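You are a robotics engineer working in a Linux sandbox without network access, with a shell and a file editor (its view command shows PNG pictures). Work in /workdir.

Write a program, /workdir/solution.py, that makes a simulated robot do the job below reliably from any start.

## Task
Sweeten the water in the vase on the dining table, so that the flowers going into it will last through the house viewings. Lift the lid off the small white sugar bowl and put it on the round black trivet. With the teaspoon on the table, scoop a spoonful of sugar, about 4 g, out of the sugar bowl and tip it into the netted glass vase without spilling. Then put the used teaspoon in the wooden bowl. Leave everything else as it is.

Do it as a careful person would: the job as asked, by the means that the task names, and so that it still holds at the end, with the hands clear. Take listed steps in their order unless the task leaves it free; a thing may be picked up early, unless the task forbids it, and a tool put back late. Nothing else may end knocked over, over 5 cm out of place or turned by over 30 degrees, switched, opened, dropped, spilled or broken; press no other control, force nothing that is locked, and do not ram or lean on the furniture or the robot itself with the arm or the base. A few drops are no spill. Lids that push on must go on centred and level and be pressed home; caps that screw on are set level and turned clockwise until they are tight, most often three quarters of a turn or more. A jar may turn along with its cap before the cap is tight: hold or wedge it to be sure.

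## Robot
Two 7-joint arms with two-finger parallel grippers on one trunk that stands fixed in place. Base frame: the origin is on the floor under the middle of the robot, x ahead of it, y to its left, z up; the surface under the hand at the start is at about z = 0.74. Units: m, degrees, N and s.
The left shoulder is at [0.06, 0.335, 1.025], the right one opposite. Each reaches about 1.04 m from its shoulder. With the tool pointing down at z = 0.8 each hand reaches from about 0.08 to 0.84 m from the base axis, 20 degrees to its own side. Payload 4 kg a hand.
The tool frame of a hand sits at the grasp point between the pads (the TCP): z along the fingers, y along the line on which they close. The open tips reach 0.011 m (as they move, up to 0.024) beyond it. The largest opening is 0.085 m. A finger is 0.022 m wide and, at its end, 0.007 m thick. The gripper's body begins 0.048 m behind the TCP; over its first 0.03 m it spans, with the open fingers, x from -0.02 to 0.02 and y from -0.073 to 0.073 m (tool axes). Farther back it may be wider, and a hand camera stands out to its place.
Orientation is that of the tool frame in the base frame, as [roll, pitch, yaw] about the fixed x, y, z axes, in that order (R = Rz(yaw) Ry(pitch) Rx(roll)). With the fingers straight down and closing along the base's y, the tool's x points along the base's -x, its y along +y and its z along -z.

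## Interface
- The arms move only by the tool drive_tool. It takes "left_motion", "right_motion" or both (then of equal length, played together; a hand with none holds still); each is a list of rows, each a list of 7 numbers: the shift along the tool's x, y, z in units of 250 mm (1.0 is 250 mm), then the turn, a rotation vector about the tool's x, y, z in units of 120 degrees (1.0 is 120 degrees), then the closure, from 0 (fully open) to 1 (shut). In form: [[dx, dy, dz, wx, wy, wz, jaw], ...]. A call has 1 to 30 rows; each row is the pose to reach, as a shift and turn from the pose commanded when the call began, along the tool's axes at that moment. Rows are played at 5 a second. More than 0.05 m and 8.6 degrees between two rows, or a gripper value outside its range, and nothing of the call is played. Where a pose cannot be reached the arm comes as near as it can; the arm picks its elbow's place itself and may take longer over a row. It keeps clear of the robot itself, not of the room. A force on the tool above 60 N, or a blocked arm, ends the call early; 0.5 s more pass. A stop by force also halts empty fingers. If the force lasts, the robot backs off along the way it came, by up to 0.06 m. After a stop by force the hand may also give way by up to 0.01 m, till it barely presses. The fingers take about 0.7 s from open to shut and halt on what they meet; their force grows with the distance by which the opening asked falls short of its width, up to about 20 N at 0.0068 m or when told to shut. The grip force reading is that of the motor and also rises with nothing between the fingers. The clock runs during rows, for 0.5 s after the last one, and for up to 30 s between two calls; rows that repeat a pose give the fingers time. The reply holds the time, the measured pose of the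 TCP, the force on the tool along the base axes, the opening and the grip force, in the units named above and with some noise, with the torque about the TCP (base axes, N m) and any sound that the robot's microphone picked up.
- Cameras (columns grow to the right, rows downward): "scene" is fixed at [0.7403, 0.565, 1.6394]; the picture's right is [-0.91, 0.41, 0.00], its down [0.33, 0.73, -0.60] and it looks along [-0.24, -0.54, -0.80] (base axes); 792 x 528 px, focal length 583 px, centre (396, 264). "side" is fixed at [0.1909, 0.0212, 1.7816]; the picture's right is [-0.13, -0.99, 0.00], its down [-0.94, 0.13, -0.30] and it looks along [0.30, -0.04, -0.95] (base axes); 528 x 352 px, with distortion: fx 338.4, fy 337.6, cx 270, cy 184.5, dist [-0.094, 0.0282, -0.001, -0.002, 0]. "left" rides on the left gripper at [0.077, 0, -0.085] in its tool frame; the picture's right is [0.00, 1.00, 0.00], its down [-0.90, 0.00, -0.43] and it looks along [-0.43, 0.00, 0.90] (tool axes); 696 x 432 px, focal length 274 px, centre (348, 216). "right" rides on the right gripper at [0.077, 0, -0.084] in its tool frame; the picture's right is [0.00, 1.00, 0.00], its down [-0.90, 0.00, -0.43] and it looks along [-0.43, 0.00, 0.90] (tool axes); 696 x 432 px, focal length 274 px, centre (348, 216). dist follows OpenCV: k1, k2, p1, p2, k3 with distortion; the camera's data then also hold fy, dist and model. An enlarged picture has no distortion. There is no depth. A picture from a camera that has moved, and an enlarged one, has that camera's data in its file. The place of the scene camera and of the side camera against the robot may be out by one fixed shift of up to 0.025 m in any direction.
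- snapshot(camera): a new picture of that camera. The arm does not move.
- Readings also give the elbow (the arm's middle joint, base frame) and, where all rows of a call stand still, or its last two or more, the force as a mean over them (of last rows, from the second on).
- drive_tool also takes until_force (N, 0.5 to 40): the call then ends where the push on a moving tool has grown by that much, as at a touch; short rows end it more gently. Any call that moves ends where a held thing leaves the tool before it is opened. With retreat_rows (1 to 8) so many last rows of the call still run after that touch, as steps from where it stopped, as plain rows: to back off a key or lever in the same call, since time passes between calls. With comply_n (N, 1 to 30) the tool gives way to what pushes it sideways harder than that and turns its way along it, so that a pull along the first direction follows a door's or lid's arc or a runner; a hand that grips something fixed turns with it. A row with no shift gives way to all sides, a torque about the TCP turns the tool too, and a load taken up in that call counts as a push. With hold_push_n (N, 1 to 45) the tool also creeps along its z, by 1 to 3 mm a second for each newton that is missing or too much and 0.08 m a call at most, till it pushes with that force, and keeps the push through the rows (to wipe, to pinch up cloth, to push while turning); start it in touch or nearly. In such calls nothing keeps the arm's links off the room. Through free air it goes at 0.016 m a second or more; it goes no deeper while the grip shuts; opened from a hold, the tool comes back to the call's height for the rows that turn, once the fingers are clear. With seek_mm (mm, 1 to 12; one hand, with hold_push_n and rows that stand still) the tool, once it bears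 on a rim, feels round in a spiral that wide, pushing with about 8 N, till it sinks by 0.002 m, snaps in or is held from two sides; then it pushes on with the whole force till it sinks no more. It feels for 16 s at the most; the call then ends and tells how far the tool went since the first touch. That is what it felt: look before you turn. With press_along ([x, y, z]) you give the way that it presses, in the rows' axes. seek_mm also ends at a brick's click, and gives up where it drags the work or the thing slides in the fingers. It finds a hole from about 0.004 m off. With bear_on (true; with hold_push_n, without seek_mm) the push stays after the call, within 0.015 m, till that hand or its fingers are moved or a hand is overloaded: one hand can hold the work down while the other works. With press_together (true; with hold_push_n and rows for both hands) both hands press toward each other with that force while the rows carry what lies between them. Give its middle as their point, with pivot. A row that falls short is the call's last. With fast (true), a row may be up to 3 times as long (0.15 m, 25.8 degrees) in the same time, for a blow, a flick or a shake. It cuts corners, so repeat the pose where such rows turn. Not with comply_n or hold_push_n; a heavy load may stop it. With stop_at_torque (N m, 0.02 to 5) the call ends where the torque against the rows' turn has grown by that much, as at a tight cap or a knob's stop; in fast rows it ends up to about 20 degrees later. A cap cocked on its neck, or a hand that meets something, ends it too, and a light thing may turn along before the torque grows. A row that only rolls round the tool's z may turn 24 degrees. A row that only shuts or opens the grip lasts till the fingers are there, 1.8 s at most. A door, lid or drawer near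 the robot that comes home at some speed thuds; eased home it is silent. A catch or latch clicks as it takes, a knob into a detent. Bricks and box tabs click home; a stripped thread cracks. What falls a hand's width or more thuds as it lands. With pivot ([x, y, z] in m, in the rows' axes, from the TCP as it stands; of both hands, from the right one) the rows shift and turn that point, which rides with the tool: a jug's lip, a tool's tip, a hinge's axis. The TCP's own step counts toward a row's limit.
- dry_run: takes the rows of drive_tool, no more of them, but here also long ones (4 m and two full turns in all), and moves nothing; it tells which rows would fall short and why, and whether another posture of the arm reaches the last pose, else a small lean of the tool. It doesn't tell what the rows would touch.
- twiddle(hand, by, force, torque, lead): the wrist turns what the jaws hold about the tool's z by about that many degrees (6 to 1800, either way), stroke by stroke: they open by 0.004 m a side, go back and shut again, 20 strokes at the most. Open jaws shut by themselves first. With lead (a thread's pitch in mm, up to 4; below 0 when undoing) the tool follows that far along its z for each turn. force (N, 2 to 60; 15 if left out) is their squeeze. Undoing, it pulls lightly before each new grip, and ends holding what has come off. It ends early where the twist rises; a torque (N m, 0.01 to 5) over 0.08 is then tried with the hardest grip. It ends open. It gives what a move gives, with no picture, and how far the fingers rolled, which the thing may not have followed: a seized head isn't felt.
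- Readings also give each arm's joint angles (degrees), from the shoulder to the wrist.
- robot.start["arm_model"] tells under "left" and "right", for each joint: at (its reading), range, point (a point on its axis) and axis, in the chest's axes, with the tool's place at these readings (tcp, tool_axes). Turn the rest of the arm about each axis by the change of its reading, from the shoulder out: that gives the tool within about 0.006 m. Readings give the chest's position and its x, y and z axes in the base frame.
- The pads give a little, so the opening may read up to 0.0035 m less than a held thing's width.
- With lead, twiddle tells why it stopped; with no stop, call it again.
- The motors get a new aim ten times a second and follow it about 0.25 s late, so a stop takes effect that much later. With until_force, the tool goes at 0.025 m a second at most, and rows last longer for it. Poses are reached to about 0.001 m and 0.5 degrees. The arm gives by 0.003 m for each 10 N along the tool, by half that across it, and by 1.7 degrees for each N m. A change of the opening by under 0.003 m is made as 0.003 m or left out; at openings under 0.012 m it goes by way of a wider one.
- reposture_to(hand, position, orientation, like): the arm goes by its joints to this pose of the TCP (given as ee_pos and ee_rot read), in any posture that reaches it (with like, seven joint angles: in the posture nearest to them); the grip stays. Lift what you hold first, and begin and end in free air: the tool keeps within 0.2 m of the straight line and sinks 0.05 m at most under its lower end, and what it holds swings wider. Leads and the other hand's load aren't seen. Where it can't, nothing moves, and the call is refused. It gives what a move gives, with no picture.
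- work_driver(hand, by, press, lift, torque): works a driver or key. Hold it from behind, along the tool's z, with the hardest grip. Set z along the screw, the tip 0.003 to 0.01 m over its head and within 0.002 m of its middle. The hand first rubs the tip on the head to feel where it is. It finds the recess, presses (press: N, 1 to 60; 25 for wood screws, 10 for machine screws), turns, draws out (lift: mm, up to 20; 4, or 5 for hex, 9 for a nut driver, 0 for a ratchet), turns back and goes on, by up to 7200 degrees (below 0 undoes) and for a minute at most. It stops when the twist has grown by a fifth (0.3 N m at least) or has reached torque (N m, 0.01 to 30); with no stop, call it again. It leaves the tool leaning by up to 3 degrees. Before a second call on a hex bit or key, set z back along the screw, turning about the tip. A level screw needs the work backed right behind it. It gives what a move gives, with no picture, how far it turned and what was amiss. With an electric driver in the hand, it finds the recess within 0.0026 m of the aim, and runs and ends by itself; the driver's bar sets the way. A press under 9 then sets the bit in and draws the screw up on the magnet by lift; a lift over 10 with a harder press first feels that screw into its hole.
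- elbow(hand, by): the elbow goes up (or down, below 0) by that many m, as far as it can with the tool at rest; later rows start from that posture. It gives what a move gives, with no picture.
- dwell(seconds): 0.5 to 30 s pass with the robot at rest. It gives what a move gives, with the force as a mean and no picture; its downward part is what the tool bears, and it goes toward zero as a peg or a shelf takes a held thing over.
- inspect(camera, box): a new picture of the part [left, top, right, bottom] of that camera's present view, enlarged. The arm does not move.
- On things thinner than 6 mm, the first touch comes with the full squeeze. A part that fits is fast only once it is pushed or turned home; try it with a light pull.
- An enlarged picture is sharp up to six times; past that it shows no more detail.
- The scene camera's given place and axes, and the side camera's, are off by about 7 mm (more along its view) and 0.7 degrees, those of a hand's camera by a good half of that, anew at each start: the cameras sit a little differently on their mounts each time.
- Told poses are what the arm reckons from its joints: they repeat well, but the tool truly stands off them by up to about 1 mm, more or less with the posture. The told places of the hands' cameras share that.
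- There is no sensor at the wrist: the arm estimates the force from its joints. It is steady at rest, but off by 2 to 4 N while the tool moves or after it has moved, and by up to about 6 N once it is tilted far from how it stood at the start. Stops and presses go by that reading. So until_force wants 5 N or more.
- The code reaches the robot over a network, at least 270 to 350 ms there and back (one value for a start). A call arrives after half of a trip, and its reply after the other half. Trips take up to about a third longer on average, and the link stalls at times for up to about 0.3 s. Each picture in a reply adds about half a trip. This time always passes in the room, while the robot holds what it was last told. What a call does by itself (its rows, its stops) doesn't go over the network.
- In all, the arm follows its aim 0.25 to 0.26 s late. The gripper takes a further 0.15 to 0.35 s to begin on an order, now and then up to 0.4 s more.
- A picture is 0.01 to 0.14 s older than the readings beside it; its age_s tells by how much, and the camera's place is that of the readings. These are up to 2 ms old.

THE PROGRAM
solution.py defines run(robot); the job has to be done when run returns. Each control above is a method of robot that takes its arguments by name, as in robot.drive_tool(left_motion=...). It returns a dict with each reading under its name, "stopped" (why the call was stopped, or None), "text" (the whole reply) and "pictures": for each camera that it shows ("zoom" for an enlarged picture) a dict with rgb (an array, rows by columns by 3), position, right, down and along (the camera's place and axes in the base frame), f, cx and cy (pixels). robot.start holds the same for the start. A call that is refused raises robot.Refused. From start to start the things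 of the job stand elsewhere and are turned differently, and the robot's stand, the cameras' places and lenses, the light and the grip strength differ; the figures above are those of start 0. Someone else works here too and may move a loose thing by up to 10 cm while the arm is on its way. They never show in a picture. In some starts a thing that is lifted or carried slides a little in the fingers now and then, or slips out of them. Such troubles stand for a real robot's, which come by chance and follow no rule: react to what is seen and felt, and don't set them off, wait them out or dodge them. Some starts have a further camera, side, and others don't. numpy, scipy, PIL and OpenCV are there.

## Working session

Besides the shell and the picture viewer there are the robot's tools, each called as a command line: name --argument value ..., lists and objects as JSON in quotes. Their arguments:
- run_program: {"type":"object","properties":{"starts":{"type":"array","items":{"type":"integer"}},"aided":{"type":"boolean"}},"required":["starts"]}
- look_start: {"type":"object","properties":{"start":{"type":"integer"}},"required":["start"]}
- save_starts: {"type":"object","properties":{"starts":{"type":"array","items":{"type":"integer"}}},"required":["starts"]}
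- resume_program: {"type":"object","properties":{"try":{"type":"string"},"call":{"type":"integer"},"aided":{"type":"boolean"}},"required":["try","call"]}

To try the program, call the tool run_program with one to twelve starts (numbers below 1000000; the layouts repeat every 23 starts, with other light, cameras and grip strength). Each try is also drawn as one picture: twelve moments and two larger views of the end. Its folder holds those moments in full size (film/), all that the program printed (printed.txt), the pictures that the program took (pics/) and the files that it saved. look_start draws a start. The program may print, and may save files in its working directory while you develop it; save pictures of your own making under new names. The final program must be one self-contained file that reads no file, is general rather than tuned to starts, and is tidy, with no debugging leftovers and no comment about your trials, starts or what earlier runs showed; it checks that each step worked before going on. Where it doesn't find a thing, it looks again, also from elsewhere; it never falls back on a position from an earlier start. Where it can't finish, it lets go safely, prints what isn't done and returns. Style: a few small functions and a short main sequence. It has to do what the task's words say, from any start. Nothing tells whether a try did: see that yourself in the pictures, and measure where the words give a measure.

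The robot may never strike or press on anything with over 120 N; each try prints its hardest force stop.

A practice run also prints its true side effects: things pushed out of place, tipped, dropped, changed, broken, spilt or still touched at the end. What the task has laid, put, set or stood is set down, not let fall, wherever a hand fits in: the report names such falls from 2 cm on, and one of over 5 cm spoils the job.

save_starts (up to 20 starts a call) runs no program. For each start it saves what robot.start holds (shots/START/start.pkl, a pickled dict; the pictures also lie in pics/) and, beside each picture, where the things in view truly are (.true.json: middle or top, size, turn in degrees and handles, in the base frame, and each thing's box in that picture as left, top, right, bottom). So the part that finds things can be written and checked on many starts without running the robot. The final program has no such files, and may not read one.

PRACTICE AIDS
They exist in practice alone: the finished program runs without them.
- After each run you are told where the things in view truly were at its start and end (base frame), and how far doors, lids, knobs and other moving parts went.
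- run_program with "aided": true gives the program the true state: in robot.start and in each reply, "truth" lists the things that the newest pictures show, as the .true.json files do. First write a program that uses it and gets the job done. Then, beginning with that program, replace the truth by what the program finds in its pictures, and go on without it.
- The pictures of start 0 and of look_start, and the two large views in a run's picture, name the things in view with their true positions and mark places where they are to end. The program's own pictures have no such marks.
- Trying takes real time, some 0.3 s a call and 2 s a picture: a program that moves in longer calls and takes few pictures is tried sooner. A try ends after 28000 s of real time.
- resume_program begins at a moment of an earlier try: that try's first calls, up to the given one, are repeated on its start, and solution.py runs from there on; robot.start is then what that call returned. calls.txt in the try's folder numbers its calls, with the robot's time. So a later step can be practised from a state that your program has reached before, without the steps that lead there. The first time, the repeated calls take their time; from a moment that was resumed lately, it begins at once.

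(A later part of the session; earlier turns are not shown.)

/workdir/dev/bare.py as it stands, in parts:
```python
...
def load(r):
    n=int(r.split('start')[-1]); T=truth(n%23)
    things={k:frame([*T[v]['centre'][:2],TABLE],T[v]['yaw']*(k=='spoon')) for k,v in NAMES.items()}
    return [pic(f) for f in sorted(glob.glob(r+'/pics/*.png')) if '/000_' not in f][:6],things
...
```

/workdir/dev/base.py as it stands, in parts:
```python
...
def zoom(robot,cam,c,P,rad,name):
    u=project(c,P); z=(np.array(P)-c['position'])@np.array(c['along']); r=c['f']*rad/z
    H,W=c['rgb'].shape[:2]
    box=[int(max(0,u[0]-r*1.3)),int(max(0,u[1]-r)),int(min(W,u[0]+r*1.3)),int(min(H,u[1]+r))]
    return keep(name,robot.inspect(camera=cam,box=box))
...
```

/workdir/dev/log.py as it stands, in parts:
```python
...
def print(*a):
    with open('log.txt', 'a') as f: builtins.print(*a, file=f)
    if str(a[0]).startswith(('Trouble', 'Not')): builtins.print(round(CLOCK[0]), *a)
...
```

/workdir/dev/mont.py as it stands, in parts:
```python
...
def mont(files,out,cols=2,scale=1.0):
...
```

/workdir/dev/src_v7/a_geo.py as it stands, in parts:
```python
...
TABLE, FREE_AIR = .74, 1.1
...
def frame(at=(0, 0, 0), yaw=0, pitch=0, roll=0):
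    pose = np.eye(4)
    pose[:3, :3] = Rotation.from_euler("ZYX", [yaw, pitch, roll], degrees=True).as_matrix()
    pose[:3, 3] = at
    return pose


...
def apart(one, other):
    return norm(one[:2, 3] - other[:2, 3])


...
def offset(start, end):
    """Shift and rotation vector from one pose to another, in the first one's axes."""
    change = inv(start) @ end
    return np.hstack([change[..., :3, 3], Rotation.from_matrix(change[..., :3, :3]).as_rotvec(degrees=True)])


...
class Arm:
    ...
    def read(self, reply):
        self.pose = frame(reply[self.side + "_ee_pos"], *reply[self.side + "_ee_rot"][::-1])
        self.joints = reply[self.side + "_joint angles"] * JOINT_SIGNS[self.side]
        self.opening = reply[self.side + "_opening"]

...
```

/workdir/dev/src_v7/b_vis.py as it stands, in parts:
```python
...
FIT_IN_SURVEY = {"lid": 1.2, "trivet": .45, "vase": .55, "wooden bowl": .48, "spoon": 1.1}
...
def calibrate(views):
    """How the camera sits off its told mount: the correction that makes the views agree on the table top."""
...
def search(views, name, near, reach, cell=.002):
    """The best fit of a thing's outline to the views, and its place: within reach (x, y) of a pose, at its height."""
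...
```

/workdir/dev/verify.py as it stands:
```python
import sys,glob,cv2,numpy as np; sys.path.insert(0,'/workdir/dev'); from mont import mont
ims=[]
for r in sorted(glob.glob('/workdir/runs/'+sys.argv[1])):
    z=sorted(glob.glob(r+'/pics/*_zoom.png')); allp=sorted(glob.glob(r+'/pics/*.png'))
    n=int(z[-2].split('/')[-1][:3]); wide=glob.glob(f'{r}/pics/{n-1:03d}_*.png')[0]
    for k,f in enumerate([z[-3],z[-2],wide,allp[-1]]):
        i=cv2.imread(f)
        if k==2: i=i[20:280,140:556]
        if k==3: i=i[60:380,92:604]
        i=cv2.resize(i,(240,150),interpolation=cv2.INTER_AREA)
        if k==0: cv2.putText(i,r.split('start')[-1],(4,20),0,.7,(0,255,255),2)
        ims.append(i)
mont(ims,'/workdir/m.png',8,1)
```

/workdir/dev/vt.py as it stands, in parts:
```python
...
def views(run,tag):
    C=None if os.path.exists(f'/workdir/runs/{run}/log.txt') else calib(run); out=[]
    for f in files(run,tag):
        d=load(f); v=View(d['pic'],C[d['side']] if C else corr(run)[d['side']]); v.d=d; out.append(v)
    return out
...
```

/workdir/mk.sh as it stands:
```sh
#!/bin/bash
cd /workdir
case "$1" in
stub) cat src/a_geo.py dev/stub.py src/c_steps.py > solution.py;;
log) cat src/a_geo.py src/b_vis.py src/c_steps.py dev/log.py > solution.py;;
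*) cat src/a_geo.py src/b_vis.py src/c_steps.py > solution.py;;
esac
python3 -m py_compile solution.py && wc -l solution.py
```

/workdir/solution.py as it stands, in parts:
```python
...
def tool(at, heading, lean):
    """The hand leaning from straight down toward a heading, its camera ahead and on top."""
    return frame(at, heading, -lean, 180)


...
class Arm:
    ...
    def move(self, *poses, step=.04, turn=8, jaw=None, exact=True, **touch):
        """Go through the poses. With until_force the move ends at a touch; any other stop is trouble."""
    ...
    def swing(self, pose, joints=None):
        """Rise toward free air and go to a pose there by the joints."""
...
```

run_program --starts '[161,162,163,164,165,166,167,168,169,170,171,172]'

```text
start 161: the program ran to its end; ended at 340 s after 124 calls; force stops 0; side effects: none; picture: runs/054_start161/film.png
truly, at the start (base frame, m): sugar bowl lid middle [0.68, 0.0, 0.816], turned -90.0 degrees; trivet middle [0.67, 0.27, 0.749], turned -90.0 degrees; teaspoon middle [0.401, -0.253, 0.747], turned 1.0 degrees; sugar bowl middle [0.68, 0.0, 0.772], turned -90.0 degrees; netted glass vase middle [0.819, -0.003, 0.839], turned -174.0 degrees; wooden bowl middle [0.398, 0.125, 0.798], turned 171.0 degrees; salt shaker middle [0.5, 0.45, 0.784], turned -90.0 degrees; checked place mat middle [0.411, 0.084, 0.741], its own corners [[0.263, 0.311, 0.742], [0.264, -0.131, 0.742], [0.556, -0.138, 0.742], [0.555, 0.304, 0.742]], 100% lying open
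truly, at the end (base frame, m): sugar bowl lid middle [0.67, 0.269, 0.776], turned -28.0 degrees; trivet middle [0.67, 0.27, 0.749], turned -90.0 degrees; teaspoon middle [0.402, 0.141, 0.79], turned -114.0 degrees; sugar bowl middle [0.68, 0.0, 0.772], turned -90.0 degrees; netted glass vase middle [0.819, -0.003, 0.839], turned -174.0 degrees; wooden bowl middle [0.398, 0.125, 0.798], turned 171.0 degrees
Trouble: the fingers missed the spoon

start 162: the program ran to its end; ended at 238 s after 94 calls; force stops 0; side effects: none; picture: runs/054_start162/film.png
truly, at the start (base frame, m): sugar bowl lid middle [0.63, -0.05, 0.816], turned -90.0 degrees; trivet middle [0.62, 0.22, 0.749], turned -90.0 degrees; teaspoon middle [0.486, -0.387, 0.747], turned 20.0 degrees; sugar bowl middle [0.63, -0.05, 0.772], turned -90.0 degrees; netted glass vase middle [0.785, -0.055, 0.839], turned 6.0 degrees; wooden bowl middle [0.4, -0.116, 0.798], turned 70.0 degrees; checked place mat middle [0.361, 0.034, 0.741], its own corners [[0.213, 0.261, 0.742], [0.214, -0.181, 0.742], [0.506, -0.188, 0.742], [0.505, 0.254, 0.742]], 100% lying open
truly, at the end (base frame, m): sugar bowl lid middle [0.62, 0.22, 0.776], turned -48.0 degrees; trivet middle [0.62, 0.22, 0.749], turned -90.0 degrees; teaspoon middle [0.407, -0.129, 0.79], turned 115.0 degrees; sugar bowl middle [0.63, -0.05, 0.772], turned -90.0 degrees; netted glass vase middle [0.785, -0.055, 0.839], turned 6.0 degrees; wooden bowl middle [0.4, -0.116, 0.798], turned 70.0 degrees

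start 163: the program ran to its end; ended at 243 s after 91 calls; force stops 0; side effects: none; picture: runs/054_start163/film.png
truly, at the start (base frame, m): sugar bowl lid middle [0.63, -0.05, 0.816], turned -90.0 degrees; trivet middle [0.62, 0.22, 0.749], turned -90.0 degrees; teaspoon middle [0.373, -0.421, 0.747], turned -110.0 degrees; sugar bowl middle [0.63, -0.05, 0.772], turned -90.0 degrees; netted glass vase middle [0.894, -0.101, 0.839], turned 21.0 degrees; wooden bowl middle [0.331, 0.044, 0.798], turned 141.0 degrees; checked place mat middle [0.361, 0.034, 0.741], its own corners [[0.213, 0.261, 0.742], [0.214, -0.181, 0.742], [0.506, -0.188, 0.742], [0.505, 0.254, 0.742]], 100% lying open; salt shaker middle [0.45, 0.4, 0.784], turned -90.0 degrees
truly, at the end (base frame, m): sugar bowl lid middle [0.62, 0.219, 0.776], turned -58.0 degrees; trivet middle [0.62, 0.22, 0.749], turned -90.0 degrees; teaspoon middle [0.339, 0.03, 0.79], turned 114.0 degrees; sugar bowl middle [0.63, -0.05, 0.772], turned -90.0 degrees; netted glass vase middle [0.894, -0.101, 0.839], turned 21.0 degrees; wooden bowl middle [0.331, 0.044, 0.798], turned 141.0 degrees

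start 164: the program ran to its end; ended at 230 s after 91 calls; force stops 0; side effects: none; picture: runs/054_start164/film.png
truly, at the start (base frame, m): sugar bowl lid middle [0.63, -0.05, 0.816], turned -90.0 degrees; trivet middle [0.62, 0.22, 0.749], turned -90.0 degrees; teaspoon middle [0.542, -0.159, 0.747], turned -99.0 degrees; sugar bowl middle [0.63, -0.05, 0.772], turned -90.0 degrees; netted glass vase middle [0.872, -0.061, 0.839], turned -155.0 degrees; wooden bowl middle [0.374, -0.023, 0.798], turned 94.0 degrees; checked place mat middle [0.361, 0.034, 0.741], its own corners [[0.212, 0.261, 0.742], [0.214, -0.181, 0.742], [0.506, -0.188, 0.742], [0.505, 0.254, 0.742]], 100% lying open; salt shaker middle [0.45, 0.4, 0.784], turned -90.0 degrees
truly, at the end (base frame, m): sugar bowl lid middle [0.619, 0.219, 0.776], turned -57.0 degrees; trivet middle [0.62, 0.22, 0.749], turned -90.0 degrees; teaspoon middle [0.383, -0.042, 0.794], turned 114.0 degrees; sugar bowl middle [0.63, -0.05, 0.772], turned -90.0 degrees; netted glass vase middle [0.872, -0.061, 0.839], turned -155.0 degrees; wooden bowl middle [0.374, -0.023, 0.798], turned 94.0 degrees

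start 165: the program ran to its end; ended at 242 s after 90 calls; force stops 0; side effects: none; picture: runs/054_start165/film.png
truly, at the start (base frame, m): sugar bowl lid middle [0.63, -0.25, 0.816], turned -90.0 degrees; trivet middle [0.62, 0.02, 0.749], turned -90.0 degrees; teaspoon middle [0.658, -0.596, 0.747], turned 122.0 degrees; sugar bowl middle [0.63, -0.25, 0.772], turned -90.0 degrees; netted glass vase middle [1.034, -0.275, 0.839], turned 45.0 degrees; wooden bowl middle [0.336, -0.16, 0.798], turned -113.0 degrees; salt shaker middle [0.45, 0.2, 0.784], turned -90.0 degrees
truly, at the end (base frame, m): sugar bowl lid middle [0.62, 0.021, 0.776], turned -66.0 degrees; trivet middle [0.62, 0.02, 0.749], turned -90.0 degrees; teaspoon middle [0.326, -0.148, 0.79], turned -65.0 degrees; sugar bowl middle [0.63, -0.25, 0.772], turned -90.0 degrees; netted glass vase middle [1.034, -0.275, 0.839], turned 45.0 degrees; wooden bowl middle [0.336, -0.16, 0.798], turned -113.0 degrees

start 166: the program ran to its end; ended at 229 s after 91 calls; force stops 0; side effects: none; picture: runs/054_start166/film.png
truly, at the start (base frame, m): sugar bowl lid middle [0.68, -0.1, 0.816], turned -90.0 degrees; trivet middle [0.67, 0.17, 0.749], turned -90.0 degrees; teaspoon middle [0.456, -0.466, 0.747], turned 60.0 degrees; sugar bowl middle [0.68, -0.1, 0.772], turned -90.0 degrees; netted glass vase middle [0.923, -0.112, 0.839], turned 59.0 degrees; wooden bowl middle [0.444, -0.213, 0.798], turned 136.0 degrees; checked place mat middle [0.411, -0.016, 0.741], its own corners [[0.263, 0.211, 0.742], [0.264, -0.231, 0.742], [0.556, -0.238, 0.742], [0.555, 0.204, 0.742]], 100% lying open
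truly, at the end (base frame, m): sugar bowl lid middle [0.669, 0.169, 0.776], turned -70.0 degrees; trivet middle [0.67, 0.17, 0.749], turned -90.0 degrees; teaspoon middle [0.446, -0.229, 0.792], turned 98.0 degrees; sugar bowl middle [0.68, -0.1, 0.772], turned -90.0 degrees; netted glass vase middle [0.923, -0.112, 0.839], turned 59.0 degrees; wooden bowl middle [0.444, -0.213, 0.798], turned 136.0 degrees

start 167: the program ran to its end; ended at 393 s after 141 calls; force stops 0; side effects: none; picture: runs/054_start167/film.png
truly, at the start (base frame, m): sugar bowl lid middle [0.73, 0.05, 0.816], turned -90.0 degrees; trivet middle [0.72, 0.32, 0.749], turned -90.0 degrees; teaspoon middle [0.472, -0.302, 0.747], turned -64.0 degrees; sugar bowl middle [0.73, 0.05, 0.772], turned -90.0 degrees; netted glass vase middle [0.896, 0.054, 0.839], turned -44.0 degrees; wooden bowl middle [0.441, -0.064, 0.798], turned -47.0 degrees; checked place mat middle [0.461, 0.134, 0.741], its own corners [[0.313, 0.361, 0.742], [0.314, -0.081, 0.742], [0.606, -0.088, 0.742], [0.605, 0.354, 0.742]], 100% lying open
truly, at the end (base frame, m): sugar bowl lid middle [0.721, 0.32, 0.776], turned -68.0 degrees; trivet middle [0.72, 0.32, 0.749], turned -90.0 degrees; teaspoon middle [0.427, -0.055, 0.79], turned -19.0 degrees; sugar bowl middle [0.73, 0.05, 0.772], turned -90.0 degrees; netted glass vase middle [0.896, 0.054, 0.839], turned -44.0 degrees; wooden bowl middle [0.441, -0.064, 0.798], turned -47.0 degrees
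Trouble: the spoon slipped out
Trouble: the spoon slipped out

start 168: the program ran to its end; ended at 442 s after 164 calls; force stops 0; side effects: none; picture: runs/054_start168/film.png
truly, at the start (base frame, m): sugar bowl lid middle [0.63, -0.05, 0.816], turned -90.0 degrees; trivet middle [0.62, 0.22, 0.749], turned -90.0 degrees; teaspoon middle [0.555, -0.433, 0.747], turned -156.0 degrees; sugar bowl middle [0.63, -0.05, 0.772], turned -90.0 degrees; netted glass vase middle [0.86, -0.076, 0.839], turned -118.0 degrees; wooden bowl middle [0.33, 0.084, 0.798], turned -178.0 degrees; checked place mat middle [0.361, 0.034, 0.741], its own corners [[0.212, 0.261, 0.742], [0.214, -0.181, 0.742], [0.506, -0.188, 0.742], [0.505, 0.254, 0.742]], 100% lying open
truly, at the end (base frame, m): sugar bowl lid middle [0.619, 0.219, 0.776], turned -54.0 degrees; trivet middle [0.62, 0.22, 0.749], turned -90.0 degrees; teaspoon middle [0.333, 0.064, 0.794], turned 98.0 degrees; sugar bowl middle [0.63, -0.05, 0.772], turned -90.0 degrees; netted glass vase middle [0.86, -0.076, 0.839], turned -118.0 degrees; wooden bowl middle [0.33, 0.084, 0.798], turned -178.0 degrees
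Trouble: the spoon slipped out
Trouble: the spoon slipped out

start 169: the program ran to its end; ended at 244 s after 93 calls; force stops 0; side effects: none; picture: runs/054_start169/film.png
truly, at the start (base frame, m): sugar bowl lid middle [0.63, 0.0, 0.816], turned -90.0 degrees; trivet middle [0.62, 0.27, 0.749], turned -90.0 degrees; teaspoon middle [0.67, -0.201, 0.747], turned -101.0 degrees; sugar bowl middle [0.63, 0.0, 0.772], turned -90.0 degrees; netted glass vase middle [0.859, -0.049, 0.839], turned -13.0 degrees; wooden bowl middle [0.311, -0.117, 0.799], turned 6.0 degrees; checked place mat middle [0.361, 0.084, 0.741], its own corners [[0.213, 0.311, 0.742], [0.214, -0.131, 0.742], [0.506, -0.138, 0.742], [0.505, 0.304, 0.742]], 100% lying open; salt shaker middle [0.45, 0.45, 0.784], turned -90.0 degrees
truly, at the end (base frame, m): sugar bowl lid middle [0.62, 0.269, 0.776], turned -42.0 degrees; trivet middle [0.62, 0.27, 0.749], turned -90.0 degrees; teaspoon middle [0.299, -0.106, 0.79], turned -47.0 degrees; sugar bowl middle [0.63, 0.0, 0.772], turned -90.0 degrees; netted glass vase middle [0.859, -0.049, 0.839], turned -13.0 degrees; wooden bowl middle [0.311, -0.117, 0.798], turned 6.0 degrees

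start 170: the program ran to its end; ended at 235 s after 91 calls; force stops 0; side effects: none; picture: runs/054_start170/film.png
truly, at the start (base frame, m): sugar bowl lid middle [0.63, -0.1, 0.816], turned -90.0 degrees; trivet middle [0.62, 0.17, 0.749], turned -90.0 degrees; teaspoon middle [0.493, -0.299, 0.747], turned -174.0 degrees; sugar bowl middle [0.63, -0.1, 0.772], turned -90.0 degrees; netted glass vase middle [0.826, -0.163, 0.839], turned 89.0 degrees; wooden bowl middle [0.329, -0.042, 0.798], turned 10.0 degrees; checked place mat middle [0.361, -0.016, 0.741], its own corners [[0.213, 0.211, 0.742], [0.214, -0.231, 0.742], [0.506, -0.238, 0.742], [0.505, 0.204, 0.742]], 100% lying open; salt shaker middle [0.45, 0.35, 0.784], turned -90.0 degrees
truly, at the end (base frame, m): sugar bowl lid middle [0.619, 0.169, 0.776], turned -69.0 degrees; trivet middle [0.62, 0.17, 0.749], turned -90.0 degrees; teaspoon middle [0.346, -0.056, 0.794], turned 137.0 degrees; sugar bowl middle [0.63, -0.1, 0.772], turned -90.0 degrees; netted glass vase middle [0.826, -0.163, 0.839], turned 89.0 degrees; wooden bowl middle [0.329, -0.042, 0.798], turned 10.0 degrees

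start 171: the program ran to its end; ended at 243 s after 92 calls; force stops 0; side effects: none; picture: runs/054_start171/film.png
truly, at the start (base frame, m): sugar bowl lid middle [0.68, -0.1, 0.816], turned -90.0 degrees; trivet middle [0.67, 0.17, 0.749], turned -90.0 degrees; teaspoon middle [0.682, -0.443, 0.747], turned 11.0 degrees; sugar bowl middle [0.68, -0.1, 0.772], turned -90.0 degrees; netted glass vase middle [0.951, -0.132, 0.839], turned -44.0 degrees; wooden bowl middle [0.419, -0.175, 0.798], turned 177.0 degrees; checked place mat middle [0.411, -0.016, 0.741], its own corners [[0.263, 0.211, 0.742], [0.264, -0.231, 0.742], [0.556, -0.238, 0.742], [0.555, 0.204, 0.742]], 100% lying open; salt shaker middle [0.5, 0.35, 0.784], turned -90.0 degrees
truly, at the end (base frame, m): sugar bowl lid middle [0.671, 0.17, 0.776], turned -70.0 degrees; trivet middle [0.67, 0.17, 0.749], turned -90.0 degrees; teaspoon middle [0.409, -0.155, 0.796], turned -65.0 degrees; sugar bowl middle [0.68, -0.1, 0.772], turned -90.0 degrees; netted glass vase middle [0.951, -0.132, 0.839], turned -44.0 degrees; wooden bowl middle [0.419, -0.175, 0.798], turned 177.0 degrees

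start 172: the program ran to its end; ended at 230 s after 90 calls; force stops 0; side effects: none; picture: runs/054_start172/film.png
truly, at the start (base frame, m): sugar bowl lid middle [0.63, -0.25, 0.816], turned -90.0 degrees; trivet middle [0.62, 0.02, 0.749], turned -90.0 degrees; teaspoon middle [0.624, -0.418, 0.747], turned -11.0 degrees; sugar bowl middle [0.63, -0.25, 0.772], turned -90.0 degrees; netted glass vase middle [1.031, -0.27, 0.839], turned 44.0 degrees; wooden bowl middle [0.341, -0.113, 0.798], turned -71.0 degrees; salt shaker middle [0.45, 0.2, 0.784], turned -90.0 degrees; checked place mat middle [0.361, -0.166, 0.741], its own corners [[0.212, 0.061, 0.742], [0.214, -0.381, 0.742], [0.506, -0.388, 0.742], [0.505, 0.054, 0.742]], 100% lying open
truly, at the end (base frame, m): sugar bowl lid middle [0.625, 0.027, 0.776], turned -67.0 degrees; trivet middle [0.62, 0.02, 0.749], turned -90.0 degrees; teaspoon middle [0.356, -0.127, 0.794], turned 139.0 degrees; sugar bowl middle [0.63, -0.25, 0.772], turned -90.0 degrees; netted glass vase middle [1.031, -0.27, 0.839], turned 44.0 degrees; wooden bowl middle [0.341, -0.113, 0.798], turned -71.0 degrees
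```

```bash
cd /workdir; python3 dev/verify.py '054_*'
```

```text
(no output)
```

View /workdir/m.png

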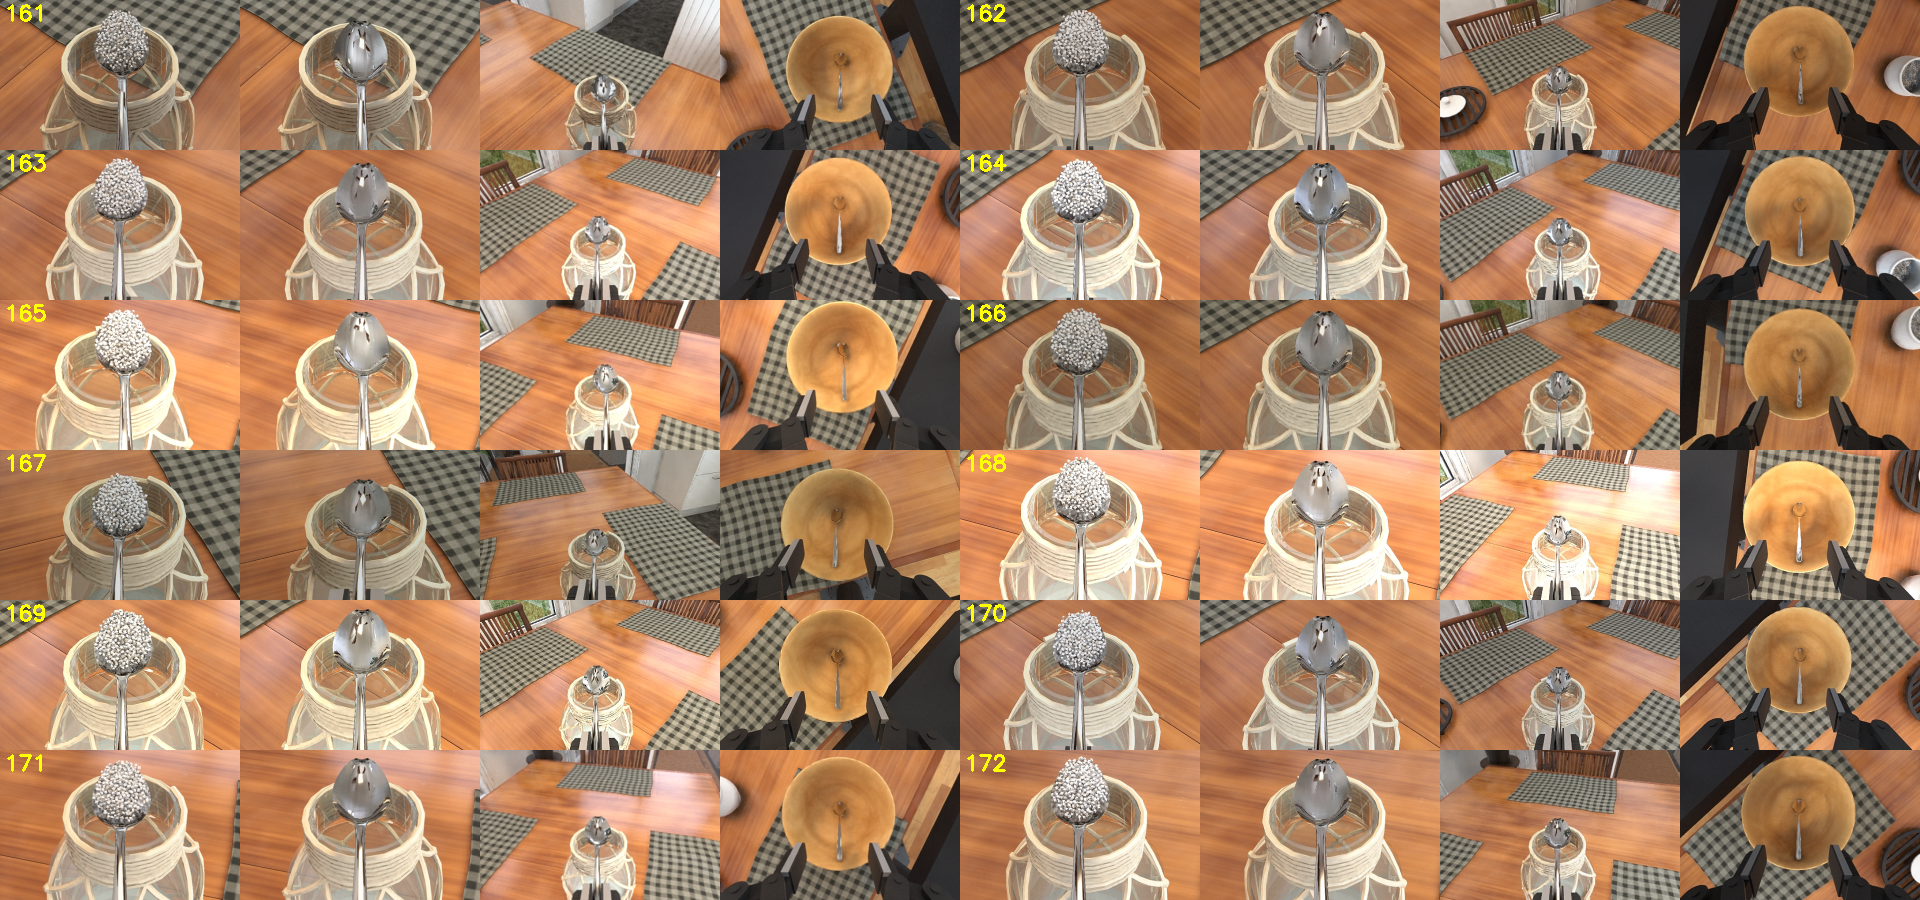

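run_program --starts '[173,174,175,176,177,178,179,180,181,182,183]'

```text
start 173: the program ran to its end; ended at 238 s after 91 calls; force stops 0; side effects: none; picture: runs/055_start173/film.png
truly, at the start (base frame, m): sugar bowl lid middle [0.63, 0.0, 0.816], turned -90.0 degrees; trivet middle [0.62, 0.27, 0.749], turned -90.0 degrees; teaspoon middle [0.566, -0.329, 0.747], turned -51.0 degrees; sugar bowl middle [0.63, 0.0, 0.772], turned -90.0 degrees; netted glass vase middle [0.897, -0.005, 0.839], turned -48.0 degrees; wooden bowl middle [0.398, -0.082, 0.798], turned -159.0 degrees; checked place mat middle [0.361, 0.084, 0.741], its own corners [[0.213, 0.311, 0.742], [0.214, -0.131, 0.742], [0.506, -0.138, 0.742], [0.505, 0.304, 0.742]], 100% lying open; salt shaker middle [0.45, 0.45, 0.784], turned -90.0 degrees
truly, at the end (base frame, m): sugar bowl lid middle [0.62, 0.269, 0.776], turned -46.0 degrees; trivet middle [0.62, 0.27, 0.749], turned -90.0 degrees; teaspoon middle [0.381, -0.068, 0.797], turned -40.0 degrees; sugar bowl middle [0.63, 0.0, 0.772], turned -90.0 degrees; netted glass vase middle [0.897, -0.005, 0.839], turned -48.0 degrees; wooden bowl middle [0.398, -0.082, 0.798], turned -159.0 degrees

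start 174: the program ran to its end; ended at 250 s after 94 calls; force stops 0; side effects: none; picture: runs/055_start174/film.png
truly, at the start (base frame, m): sugar bowl lid middle [0.63, -0.25, 0.816], turned -90.0 degrees; trivet middle [0.62, 0.02, 0.749], turned -90.0 degrees; teaspoon middle [0.413, -0.523, 0.747], turned 16.0 degrees; sugar bowl middle [0.63, -0.25, 0.772], turned -90.0 degrees; netted glass vase middle [1.033, -0.294, 0.839], turned 112.0 degrees; wooden bowl middle [0.345, -0.282, 0.798], turned 97.0 degrees; checked place mat middle [0.361, -0.166, 0.741], its own corners [[0.212, 0.061, 0.742], [0.214, -0.381, 0.742], [0.506, -0.388, 0.742], [0.505, 0.054, 0.742]], 100% lying open; salt shaker middle [0.45, 0.2, 0.784], turned -90.0 degrees
truly, at the end (base frame, m): sugar bowl lid middle [0.619, 0.019, 0.776], turned -70.0 degrees; trivet middle [0.62, 0.02, 0.749], turned -90.0 degrees; teaspoon middle [0.349, -0.299, 0.792], turned 110.0 degrees; sugar bowl middle [0.63, -0.25, 0.772], turned -90.0 degrees; netted glass vase middle [1.033, -0.294, 0.839], turned 112.0 degrees; wooden bowl middle [0.345, -0.282, 0.798], turned 97.0 degrees

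start 175: the program ran to its end; ended at 405 s after 144 calls; force stops 0; side effects: none; picture: runs/055_start175/film.png
truly, at the start (base frame, m): sugar bowl lid middle [0.63, -0.05, 0.816], turned -90.0 degrees; trivet middle [0.62, 0.22, 0.749], turned -90.0 degrees; teaspoon middle [0.435, -0.373, 0.747], turned -35.0 degrees; sugar bowl middle [0.63, -0.05, 0.772], turned -90.0 degrees; netted glass vase middle [0.954, -0.045, 0.839], turned 0.0 degrees; wooden bowl middle [0.288, -0.01, 0.798], turned -112.0 degrees; checked place mat middle [0.361, 0.034, 0.741], its own corners [[0.213, 0.261, 0.742], [0.214, -0.181, 0.742], [0.506, -0.188, 0.742], [0.505, 0.254, 0.742]], 100% lying open
truly, at the end (base frame, m): sugar bowl lid middle [0.619, 0.219, 0.776], turned -51.0 degrees; trivet middle [0.62, 0.22, 0.749], turned -90.0 degrees; teaspoon middle [0.3, 0.001, 0.79], turned -139.0 degrees; sugar bowl middle [0.63, -0.05, 0.772], turned -90.0 degrees; netted glass vase middle [0.954, -0.045, 0.839], turned 0.0 degrees; wooden bowl middle [0.288, -0.01, 0.798], turned -112.0 degrees
Trouble: the spoon slipped out
Trouble: the spoon slipped out

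start 176: the program ran to its end; ended at 1171 s after 415 calls; force stops 0; side effects: none; picture: runs/055_start176/film.png
truly, at the start (base frame, m): sugar bowl lid middle [0.63, 0.0, 0.816], turned -90.0 degrees; trivet middle [0.62, 0.27, 0.749], turned -90.0 degrees; teaspoon middle [0.691, -0.229, 0.747], turned -132.0 degrees; sugar bowl middle [0.63, 0.0, 0.772], turned -90.0 degrees; netted glass vase middle [0.987, 0.007, 0.839], turned -5.0 degrees; wooden bowl middle [0.279, 0.048, 0.798], turned -78.0 degrees; checked place mat middle [0.361, 0.084, 0.741], its own corners [[0.213, 0.311, 0.742], [0.214, -0.131, 0.742], [0.506, -0.138, 0.742], [0.505, 0.304, 0.742]], 100% lying open; salt shaker middle [0.45, 0.45, 0.784], turned -90.0 degrees
truly, at the end (base frame, m): sugar bowl lid middle [0.631, -0.002, 0.816], turned -90.0 degrees; trivet middle [0.62, 0.27, 0.749], turned -90.0 degrees; teaspoon middle [0.691, -0.229, 0.747], turned -132.0 degrees; sugar bowl middle [0.63, 0.0, 0.772], turned -90.0 degrees; netted glass vase middle [0.987, 0.007, 0.839], turned -5.0 degrees; wooden bowl middle [0.279, 0.048, 0.798], turned -78.0 degrees
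Trouble: nowhere to be seen: vase
Trouble: nowhere to be seen: vase
Trouble: nowhere to be seen: vase
Trouble: nowhere to be seen: vase
Trouble: nowhere to be seen: vase
Trouble: the lid is not in sight
Trouble: the lid is not in sight
Trouble: nowhere to be seen: vase
Trouble: nowhere to be seen: vase
Trouble: the lid is not in sight
Not done: put the lid on the trivet; tip a spoonful of sugar into the vase; lay the spoon in the wooden bowl

start 177: the program ran to its end; ended at 230 s after 90 calls; force stops 0; side effects: none; picture: runs/055_start177/film.png
truly, at the start (base frame, m): sugar bowl lid middle [0.63, 0.05, 0.816], turned -90.0 degrees; trivet middle [0.62, 0.32, 0.749], turned -90.0 degrees; teaspoon middle [0.513, -0.334, 0.747], turned -18.0 degrees; sugar bowl middle [0.63, 0.05, 0.772], turned -90.0 degrees; netted glass vase middle [0.984, 0.024, 0.839], turned 21.0 degrees; wooden bowl middle [0.303, 0.019, 0.798], turned -163.0 degrees; checked place mat middle [0.361, 0.134, 0.741], its own corners [[0.213, 0.361, 0.742], [0.214, -0.081, 0.742], [0.506, -0.088, 0.742], [0.505, 0.354, 0.742]], 100% lying open; salt shaker middle [0.45, 0.5, 0.784], turned -90.0 degrees
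truly, at the end (base frame, m): sugar bowl lid middle [0.621, 0.32, 0.776], turned -45.0 degrees; trivet middle [0.62, 0.32, 0.749], turned -90.0 degrees; teaspoon middle [0.308, 0.003, 0.79], turned 123.0 degrees; sugar bowl middle [0.63, 0.05, 0.772], turned -90.0 degrees; netted glass vase middle [0.984, 0.024, 0.839], turned 21.0 degrees; wooden bowl middle [0.303, 0.019, 0.798], turned -163.0 degrees

start 178: the program ran to its end; ended at 331 s after 123 calls; force stops 0; side effects: none; picture: runs/055_start178/film.png
truly, at the start (base frame, m): sugar bowl lid middle [0.63, 0.0, 0.816], turned -90.0 degrees; trivet middle [0.62, 0.27, 0.749], turned -90.0 degrees; teaspoon middle [0.696, -0.372, 0.747], turned 123.0 degrees; sugar bowl middle [0.63, 0.0, 0.772], turned -90.0 degrees; netted glass vase middle [0.931, -0.039, 0.839], turned 10.0 degrees; wooden bowl middle [0.44, -0.009, 0.798], turned 155.0 degrees; checked place mat middle [0.361, 0.084, 0.741], its own corners [[0.213, 0.311, 0.742], [0.214, -0.131, 0.742], [0.506, -0.138, 0.742], [0.505, 0.304, 0.742]], 100% lying open; salt shaker middle [0.45, 0.45, 0.784], turned -90.0 degrees
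truly, at the end (base frame, m): sugar bowl lid middle [0.62, 0.269, 0.776], turned -10.0 degrees; trivet middle [0.62, 0.27, 0.749], turned -90.0 degrees; teaspoon middle [0.425, -0.009, 0.789], turned 1.0 degrees; sugar bowl middle [0.63, 0.0, 0.772], turned -90.0 degrees; netted glass vase middle [0.931, -0.039, 0.839], turned 10.0 degrees; wooden bowl middle [0.44, -0.009, 0.798], turned 155.0 degrees
Trouble: the spoon slipped out

start 179: the program ran to its end; ended at 239 s after 91 calls; force stops 0; side effects: none; picture: runs/055_start179/film.png
truly, at the start (base frame, m): sugar bowl lid middle [0.63, -0.05, 0.816], turned -90.0 degrees; trivet middle [0.62, 0.22, 0.749], turned -90.0 degrees; teaspoon middle [0.61, -0.235, 0.747], turned -40.0 degrees; sugar bowl middle [0.63, -0.05, 0.772], turned -90.0 degrees; netted glass vase middle [0.983, -0.054, 0.839], turned -102.0 degrees; wooden bowl middle [0.292, -0.083, 0.798], turned -5.0 degrees; checked place mat middle [0.361, 0.034, 0.741], its own corners [[0.212, 0.261, 0.742], [0.214, -0.181, 0.742], [0.506, -0.188, 0.742], [0.505, 0.254, 0.742]], 100% lying open; salt shaker middle [0.45, 0.4, 0.784], turned -90.0 degrees
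truly, at the end (base frame, m): sugar bowl lid middle [0.619, 0.221, 0.776], turned -58.0 degrees; trivet middle [0.62, 0.22, 0.749], turned -90.0 degrees; teaspoon middle [0.306, -0.091, 0.789], turned 148.0 degrees; sugar bowl middle [0.63, -0.05, 0.772], turned -90.0 degrees; netted glass vase middle [0.983, -0.054, 0.839], turned -102.0 degrees; wooden bowl middle [0.292, -0.083, 0.798], turned -5.0 degrees

start 180: the program ran to its end; ended at 236 s after 90 calls; force stops 0; side effects: none; picture: runs/055_start180/film.png
truly, at the start (base frame, m): sugar bowl lid middle [0.63, -0.1, 0.816], turned -90.0 degrees; trivet middle [0.62, 0.17, 0.749], turned -90.0 degrees; teaspoon middle [0.619, -0.279, 0.747], turned 138.0 degrees; sugar bowl middle [0.63, -0.1, 0.772], turned -90.0 degrees; netted glass vase middle [0.796, -0.073, 0.839], turned -163.0 degrees; wooden bowl middle [0.442, -0.068, 0.798], turned 49.0 degrees; salt shaker middle [0.45, 0.35, 0.784], turned -90.0 degrees; checked place mat middle [0.361, -0.016, 0.741], its own corners [[0.213, 0.211, 0.742], [0.214, -0.231, 0.742], [0.506, -0.238, 0.742], [0.505, 0.204, 0.742]], 100% lying open
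truly, at the end (base frame, m): sugar bowl lid middle [0.618, 0.17, 0.776], turned -31.0 degrees; trivet middle [0.62, 0.17, 0.749], turned -90.0 degrees; teaspoon middle [0.444, -0.087, 0.794], turned 95.0 degrees; sugar bowl middle [0.63, -0.1, 0.772], turned -90.0 degrees; netted glass vase middle [0.796, -0.073, 0.839], turned -163.0 degrees; wooden bowl middle [0.442, -0.068, 0.798], turned 49.0 degrees

start 181: the program ran to its end; ended at 253 s after 93 calls; force stops 0; side effects: none; picture: runs/055_start181/film.png
truly, at the start (base frame, m): sugar bowl lid middle [0.63, 0.45, 0.816], turned -90.0 degrees; trivet middle [0.62, 0.72, 0.749], turned -90.0 degrees; teaspoon middle [0.629, 0.104, 0.747], turned 32.0 degrees; sugar bowl middle [0.63, 0.45, 0.772], turned -90.0 degrees; netted glass vase middle [1.023, 0.444, 0.839], turned 125.0 degrees; wooden bowl middle [0.397, 0.32, 0.799], turned -133.0 degrees; checked place mat middle [0.362, 0.534, 0.741], its own corners [[0.213, 0.761, 0.742], [0.214, 0.319, 0.742], [0.506, 0.312, 0.742], [0.505, 0.754, 0.742]], 100% lying open; salt shaker middle [0.45, 0.9, 0.784], turned -90.0 degrees
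truly, at the end (base frame, m): sugar bowl lid middle [0.62, 0.719, 0.776], turned -67.0 degrees; trivet middle [0.62, 0.72, 0.749], turned -90.0 degrees; teaspoon middle [0.399, 0.335, 0.791], turned -104.0 degrees; sugar bowl middle [0.63, 0.45, 0.772], turned -90.0 degrees; netted glass vase middle [1.023, 0.444, 0.839], turned 125.0 degrees; wooden bowl middle [0.397, 0.32, 0.799], turned -133.0 degrees

start 182: the program ran to its end; ended at 200 s after 76 calls; force stops 0; side effects: none; picture: runs/055_start182/film.png
truly, at the start (base frame, m): sugar bowl lid middle [0.68, 0.0, 0.816], turned -90.0 degrees; trivet middle [0.67, 0.27, 0.749], turned -90.0 degrees; teaspoon middle [0.706, -0.281, 0.747], turned 86.0 degrees; sugar bowl middle [0.68, 0.0, 0.772], turned -90.0 degrees; netted glass vase middle [0.896, -0.058, 0.839], turned 2.0 degrees; wooden bowl middle [0.43, -0.053, 0.798], turned -141.0 degrees; checked place mat middle [0.411, 0.084, 0.741], its own corners [[0.263, 0.311, 0.742], [0.264, -0.131, 0.742], [0.556, -0.138, 0.742], [0.555, 0.304, 0.742]], 100% lying open
truly, at the end (base frame, m): sugar bowl lid middle [0.67, 0.269, 0.776], turned -68.0 degrees; trivet middle [0.67, 0.27, 0.749], turned -90.0 degrees; teaspoon middle [0.414, -0.048, 0.79], turned -19.0 degrees; sugar bowl middle [0.68, 0.0, 0.772], turned -90.0 degrees; netted glass vase middle [0.896, -0.058, 0.839], turned 2.0 degrees; wooden bowl middle [0.429, -0.053, 0.798], turned -141.0 degrees

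start 183: the program ran to its end; ended at 300 s after 107 calls; force stops 0; side effects: none; picture: runs/055_start183/film.png
truly, at the start (base frame, m): sugar bowl lid middle [0.63, -0.05, 0.816], turned -90.0 degrees; trivet middle [0.62, 0.22, 0.749], turned -90.0 degrees; teaspoon middle [0.442, -0.285, 0.747], turned 56.0 degrees; sugar bowl middle [0.63, -0.05, 0.772], turned -90.0 degrees; netted glass vase middle [0.832, -0.073, 0.839], turned -29.0 degrees; wooden bowl middle [0.347, 0.016, 0.798], turned -143.0 degrees; salt shaker middle [0.45, 0.4, 0.784], turned -90.0 degrees; checked place mat middle [0.361, 0.034, 0.741], its own corners [[0.213, 0.261, 0.742], [0.214, -0.181, 0.742], [0.506, -0.188, 0.742], [0.505, 0.254, 0.742]], 100% lying open
truly, at the end (base frame, m): sugar bowl lid middle [0.62, 0.22, 0.776], turned -57.0 degrees; trivet middle [0.62, 0.22, 0.749], turned -90.0 degrees; teaspoon middle [0.353, 0.001, 0.789], turned 114.0 degrees; sugar bowl middle [0.63, -0.05, 0.772], turned -90.0 degrees; netted glass vase middle [0.832, -0.073, 0.839], turned -29.0 degrees; wooden bowl middle [0.347, 0.016, 0.798], turned -143.0 degrees
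Trouble: the fingers missed the spoon
```

```bash
cd /workdir; cat > dev/cal.py <<'E'
import sys; __name__='x'
exec(open('/workdir/dev/bare.py').read())
np.set_printoptions(precision=1,suppress=True,linewidth=170)
r='runs/'+sys.argv[1]; views,things=load(r)
for k in (0,3): print('calib',offset(np.eye(4),calibrate(views[k:k+3]))*np.repeat([1000,10],3))
for name in FIT_IN_SURVEY:
    o=[]
    for vs in (views,views[:3],views[3:]):
        fit,P=search(vs,name,frame((.7,0,TABLE+.058*(name=='lid'))),(.6,1)); o.append(f'{fit:.2f}/{apart(P,things[name])*1000:.0f}mm')
    print(name,*o)
mont([(v.image[...,::-1]*255).astype(np.uint8) for v in views],'m.png',3,.7)
E
python3 dev/cal.py 055_start176
```

```text
calib [-2.1  0.4 -1.7 -3.7 -2.5 -0.7]
calib [ 0.9 -2.9  0.5 -0.1  0.9 -1.4]
lid 1.26/4mm 0.79/716mm 1.78/3mm
trivet 0.86/2mm 0.84/2mm 0.37/4mm
vase 0.54/3mm 0.32/640mm 0.78/3mm
wooden bowl 0.80/2mm 0.71/2mm 0.44/4mm
spoon 1.88/3mm 1.37/1mm 1.90/3mm
```

View /workdir/m.png

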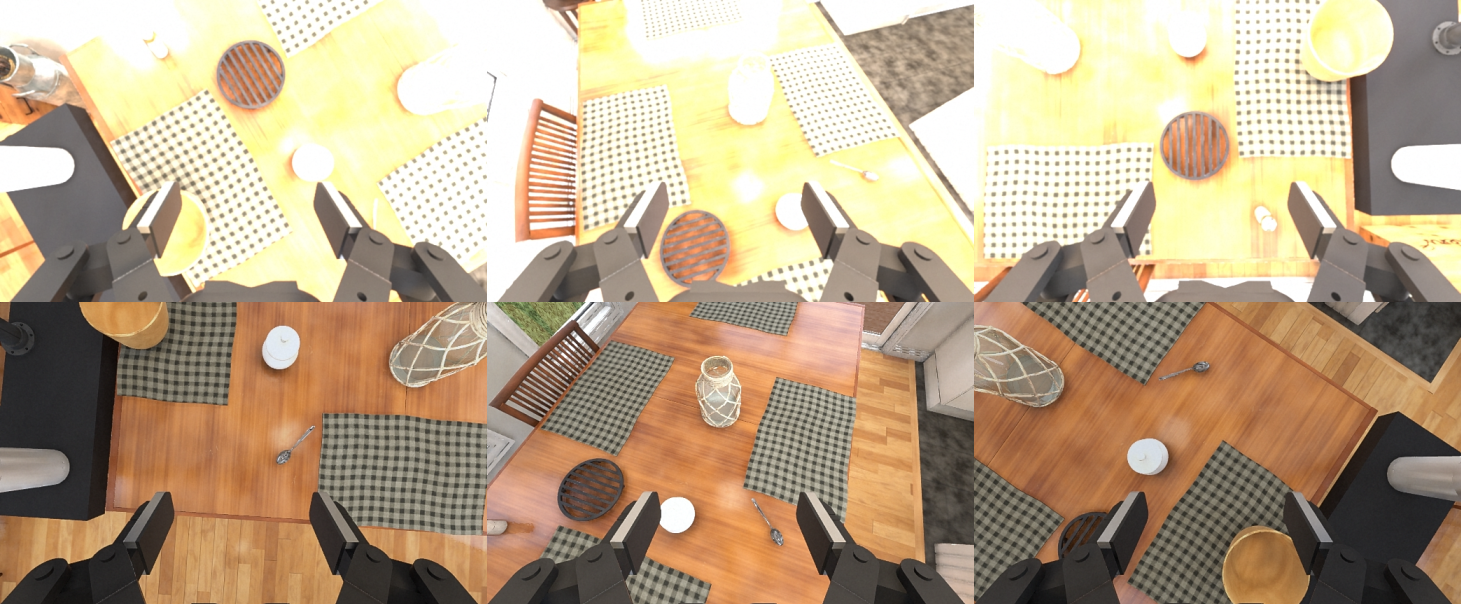

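```bash
cd /workdir && python3 - <<'E'
import glob,cv2,numpy as np,json,sys
sys.path.insert(0,'dev'); from mont import mont
R=[]
for r in sorted(glob.glob('runs/04[67]_*')+glob.glob('runs/05[1245]_*')):
    for sd in('left','right'):
        fs=sorted(glob.glob(f'{r}/pics/*_{sd}.png'))[:4]; I=[cv2.imread(f) for f in fs]
        R.append((round(np.mean([(i.min(2)>245).mean() for i in I[1:]]),3),round(np.mean([(i[...,2]>250).mean() for i in I[1:]]),2),[int(i.mean()) for i in I],r[5:],sd))
R.sort(key=lambda a:-np.mean(a[2][1:])); 
for a in R[:6]+R[len(R)//2:len(R)//2+2]+R[-4:]: print(*a)
print([int(cv2.imread(f).mean()) for f in sorted(glob.glob('runs/055_start176/pics/*_left.png'))][:30])
z=sorted(glob.glob('runs/055_start175/pics/*zoom.png'))[0]; print(cv2.imread(z).shape,open(z[:-3]+'json').read())
mont([f'runs/{a[3]}/pics/000_{a[4]}.png' for a in R[:3]]+[f'runs/{a[3]}/pics/000_{a[4]}.png' for a in R[-2:]],'m.png',5,.4)
E
```

```text
0.231 0.66 [212, 202, 210, 200] 055_start176 left
0.026 0.28 [141, 134, 172, 141] 052_start151 right
0.011 0.29 [133, 138, 159, 146] 054_start165 right
0.012 0.29 [154, 149, 147, 141] 054_start168 right
0.012 0.19 [148, 145, 142, 127] 054_start168 left
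0.007 0.17 [123, 136, 144, 130] 055_start178 right
0.0 0.0 [103, 113, 115, 118] 051_start139 right
0.002 0.01 [108, 108, 120, 118] 052_start143 right
0.0 0.0 [110, 103, 96, 91] 054_start167 left
0.0 0.0 [111, 92, 105, 92] 051_start140 left
0.0 0.0 [95, 91, 97, 87] 051_start130 left
0.0 0.0 [100, 88, 97, 88] 046_start100 right
[212, 202, 210, 200, 193, 219, 196, 203, 220, 191, 196, 212, 197, 198, 217, 199, 197, 213, 196, 202, 212, 198, 200, 219, 195, 201, 216, 190, 197, 213]
(432, 696, 3) {"position": [0.5702, -0.2705, 0.9001], "right": [-0.5614, -0.8276, -0.0032], "down": [-0.683, 0.4655, -0.5628], "along": [0.4672, -0.3138, -0.8266], "f": 986.1, "cx": 355.2, "cy": 302.4, "age_s": 0.025}
```

View /workdir/m.png

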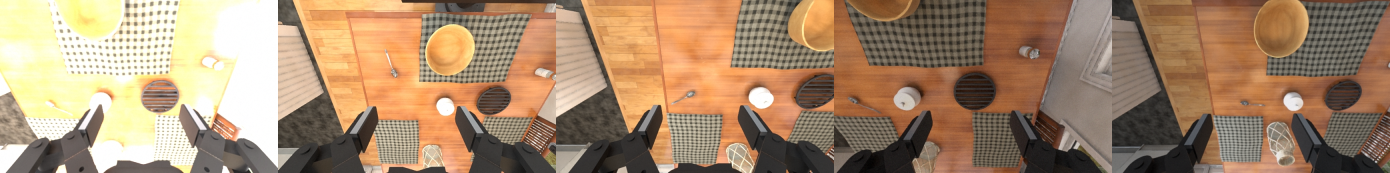

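```bash
cd /workdir; ./mk.sh && cat >> solution.py <<'E'


def run(robot):
    arm = Arm(robot, "left")
    arm.swing(tool((.58, .05, 1.1), -30, 30))
    arm.move(tool((.62, .005, .87), -30, 30), jaw=.45)
    robot.snapshot(camera="left")
    for box in ([0, 0, 696, 432], [174, 108, 522, 324], [260, 160, 436, 270]):
        robot.inspect(camera="left", box=box)
E
```

```text
785 solution.py
```

run_program --starts '[176]' --aided true

```text
start 176: the program ran to its end; ended at 11 s after 6 calls; force stops 0; side effects: none; picture: runs/056_start176/film.png
truly, at the start (base frame, m): sugar bowl lid middle [0.63, 0.0, 0.816], turned -90.0 degrees; trivet middle [0.62, 0.27, 0.749], turned -90.0 degrees; teaspoon middle [0.691, -0.229, 0.747], turned -132.0 degrees; sugar bowl middle [0.63, 0.0, 0.772], turned -90.0 degrees; netted glass vase middle [0.987, 0.007, 0.839], turned -5.0 degrees; wooden bowl middle [0.279, 0.048, 0.798], turned -78.0 degrees; checked place mat middle [0.361, 0.084, 0.741], its own corners [[0.213, 0.311, 0.742], [0.214, -0.131, 0.742], [0.506, -0.138, 0.742], [0.505, 0.304, 0.742]], 100% lying open; salt shaker middle [0.45, 0.45, 0.784], turned -90.0 degrees
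truly, at the end (base frame, m): sugar bowl lid middle [0.63, 0.0, 0.816], turned -90.0 degrees; trivet middle [0.62, 0.27, 0.749], turned -90.0 degrees; teaspoon middle [0.691, -0.229, 0.747], turned -132.0 degrees; sugar bowl middle [0.63, 0.0, 0.772], turned -90.0 degrees; netted glass vase middle [0.987, 0.007, 0.839], turned -5.0 degrees; wooden bowl middle [0.279, 0.048, 0.798], turned -78.0 degrees; checked place mat middle [0.361, 0.084, 0.741], its own corners [[0.213, 0.311, 0.742], [0.214, -0.131, 0.742], [0.506, -0.138, 0.742], [0.505, 0.304, 0.742]], 100% lying open
```

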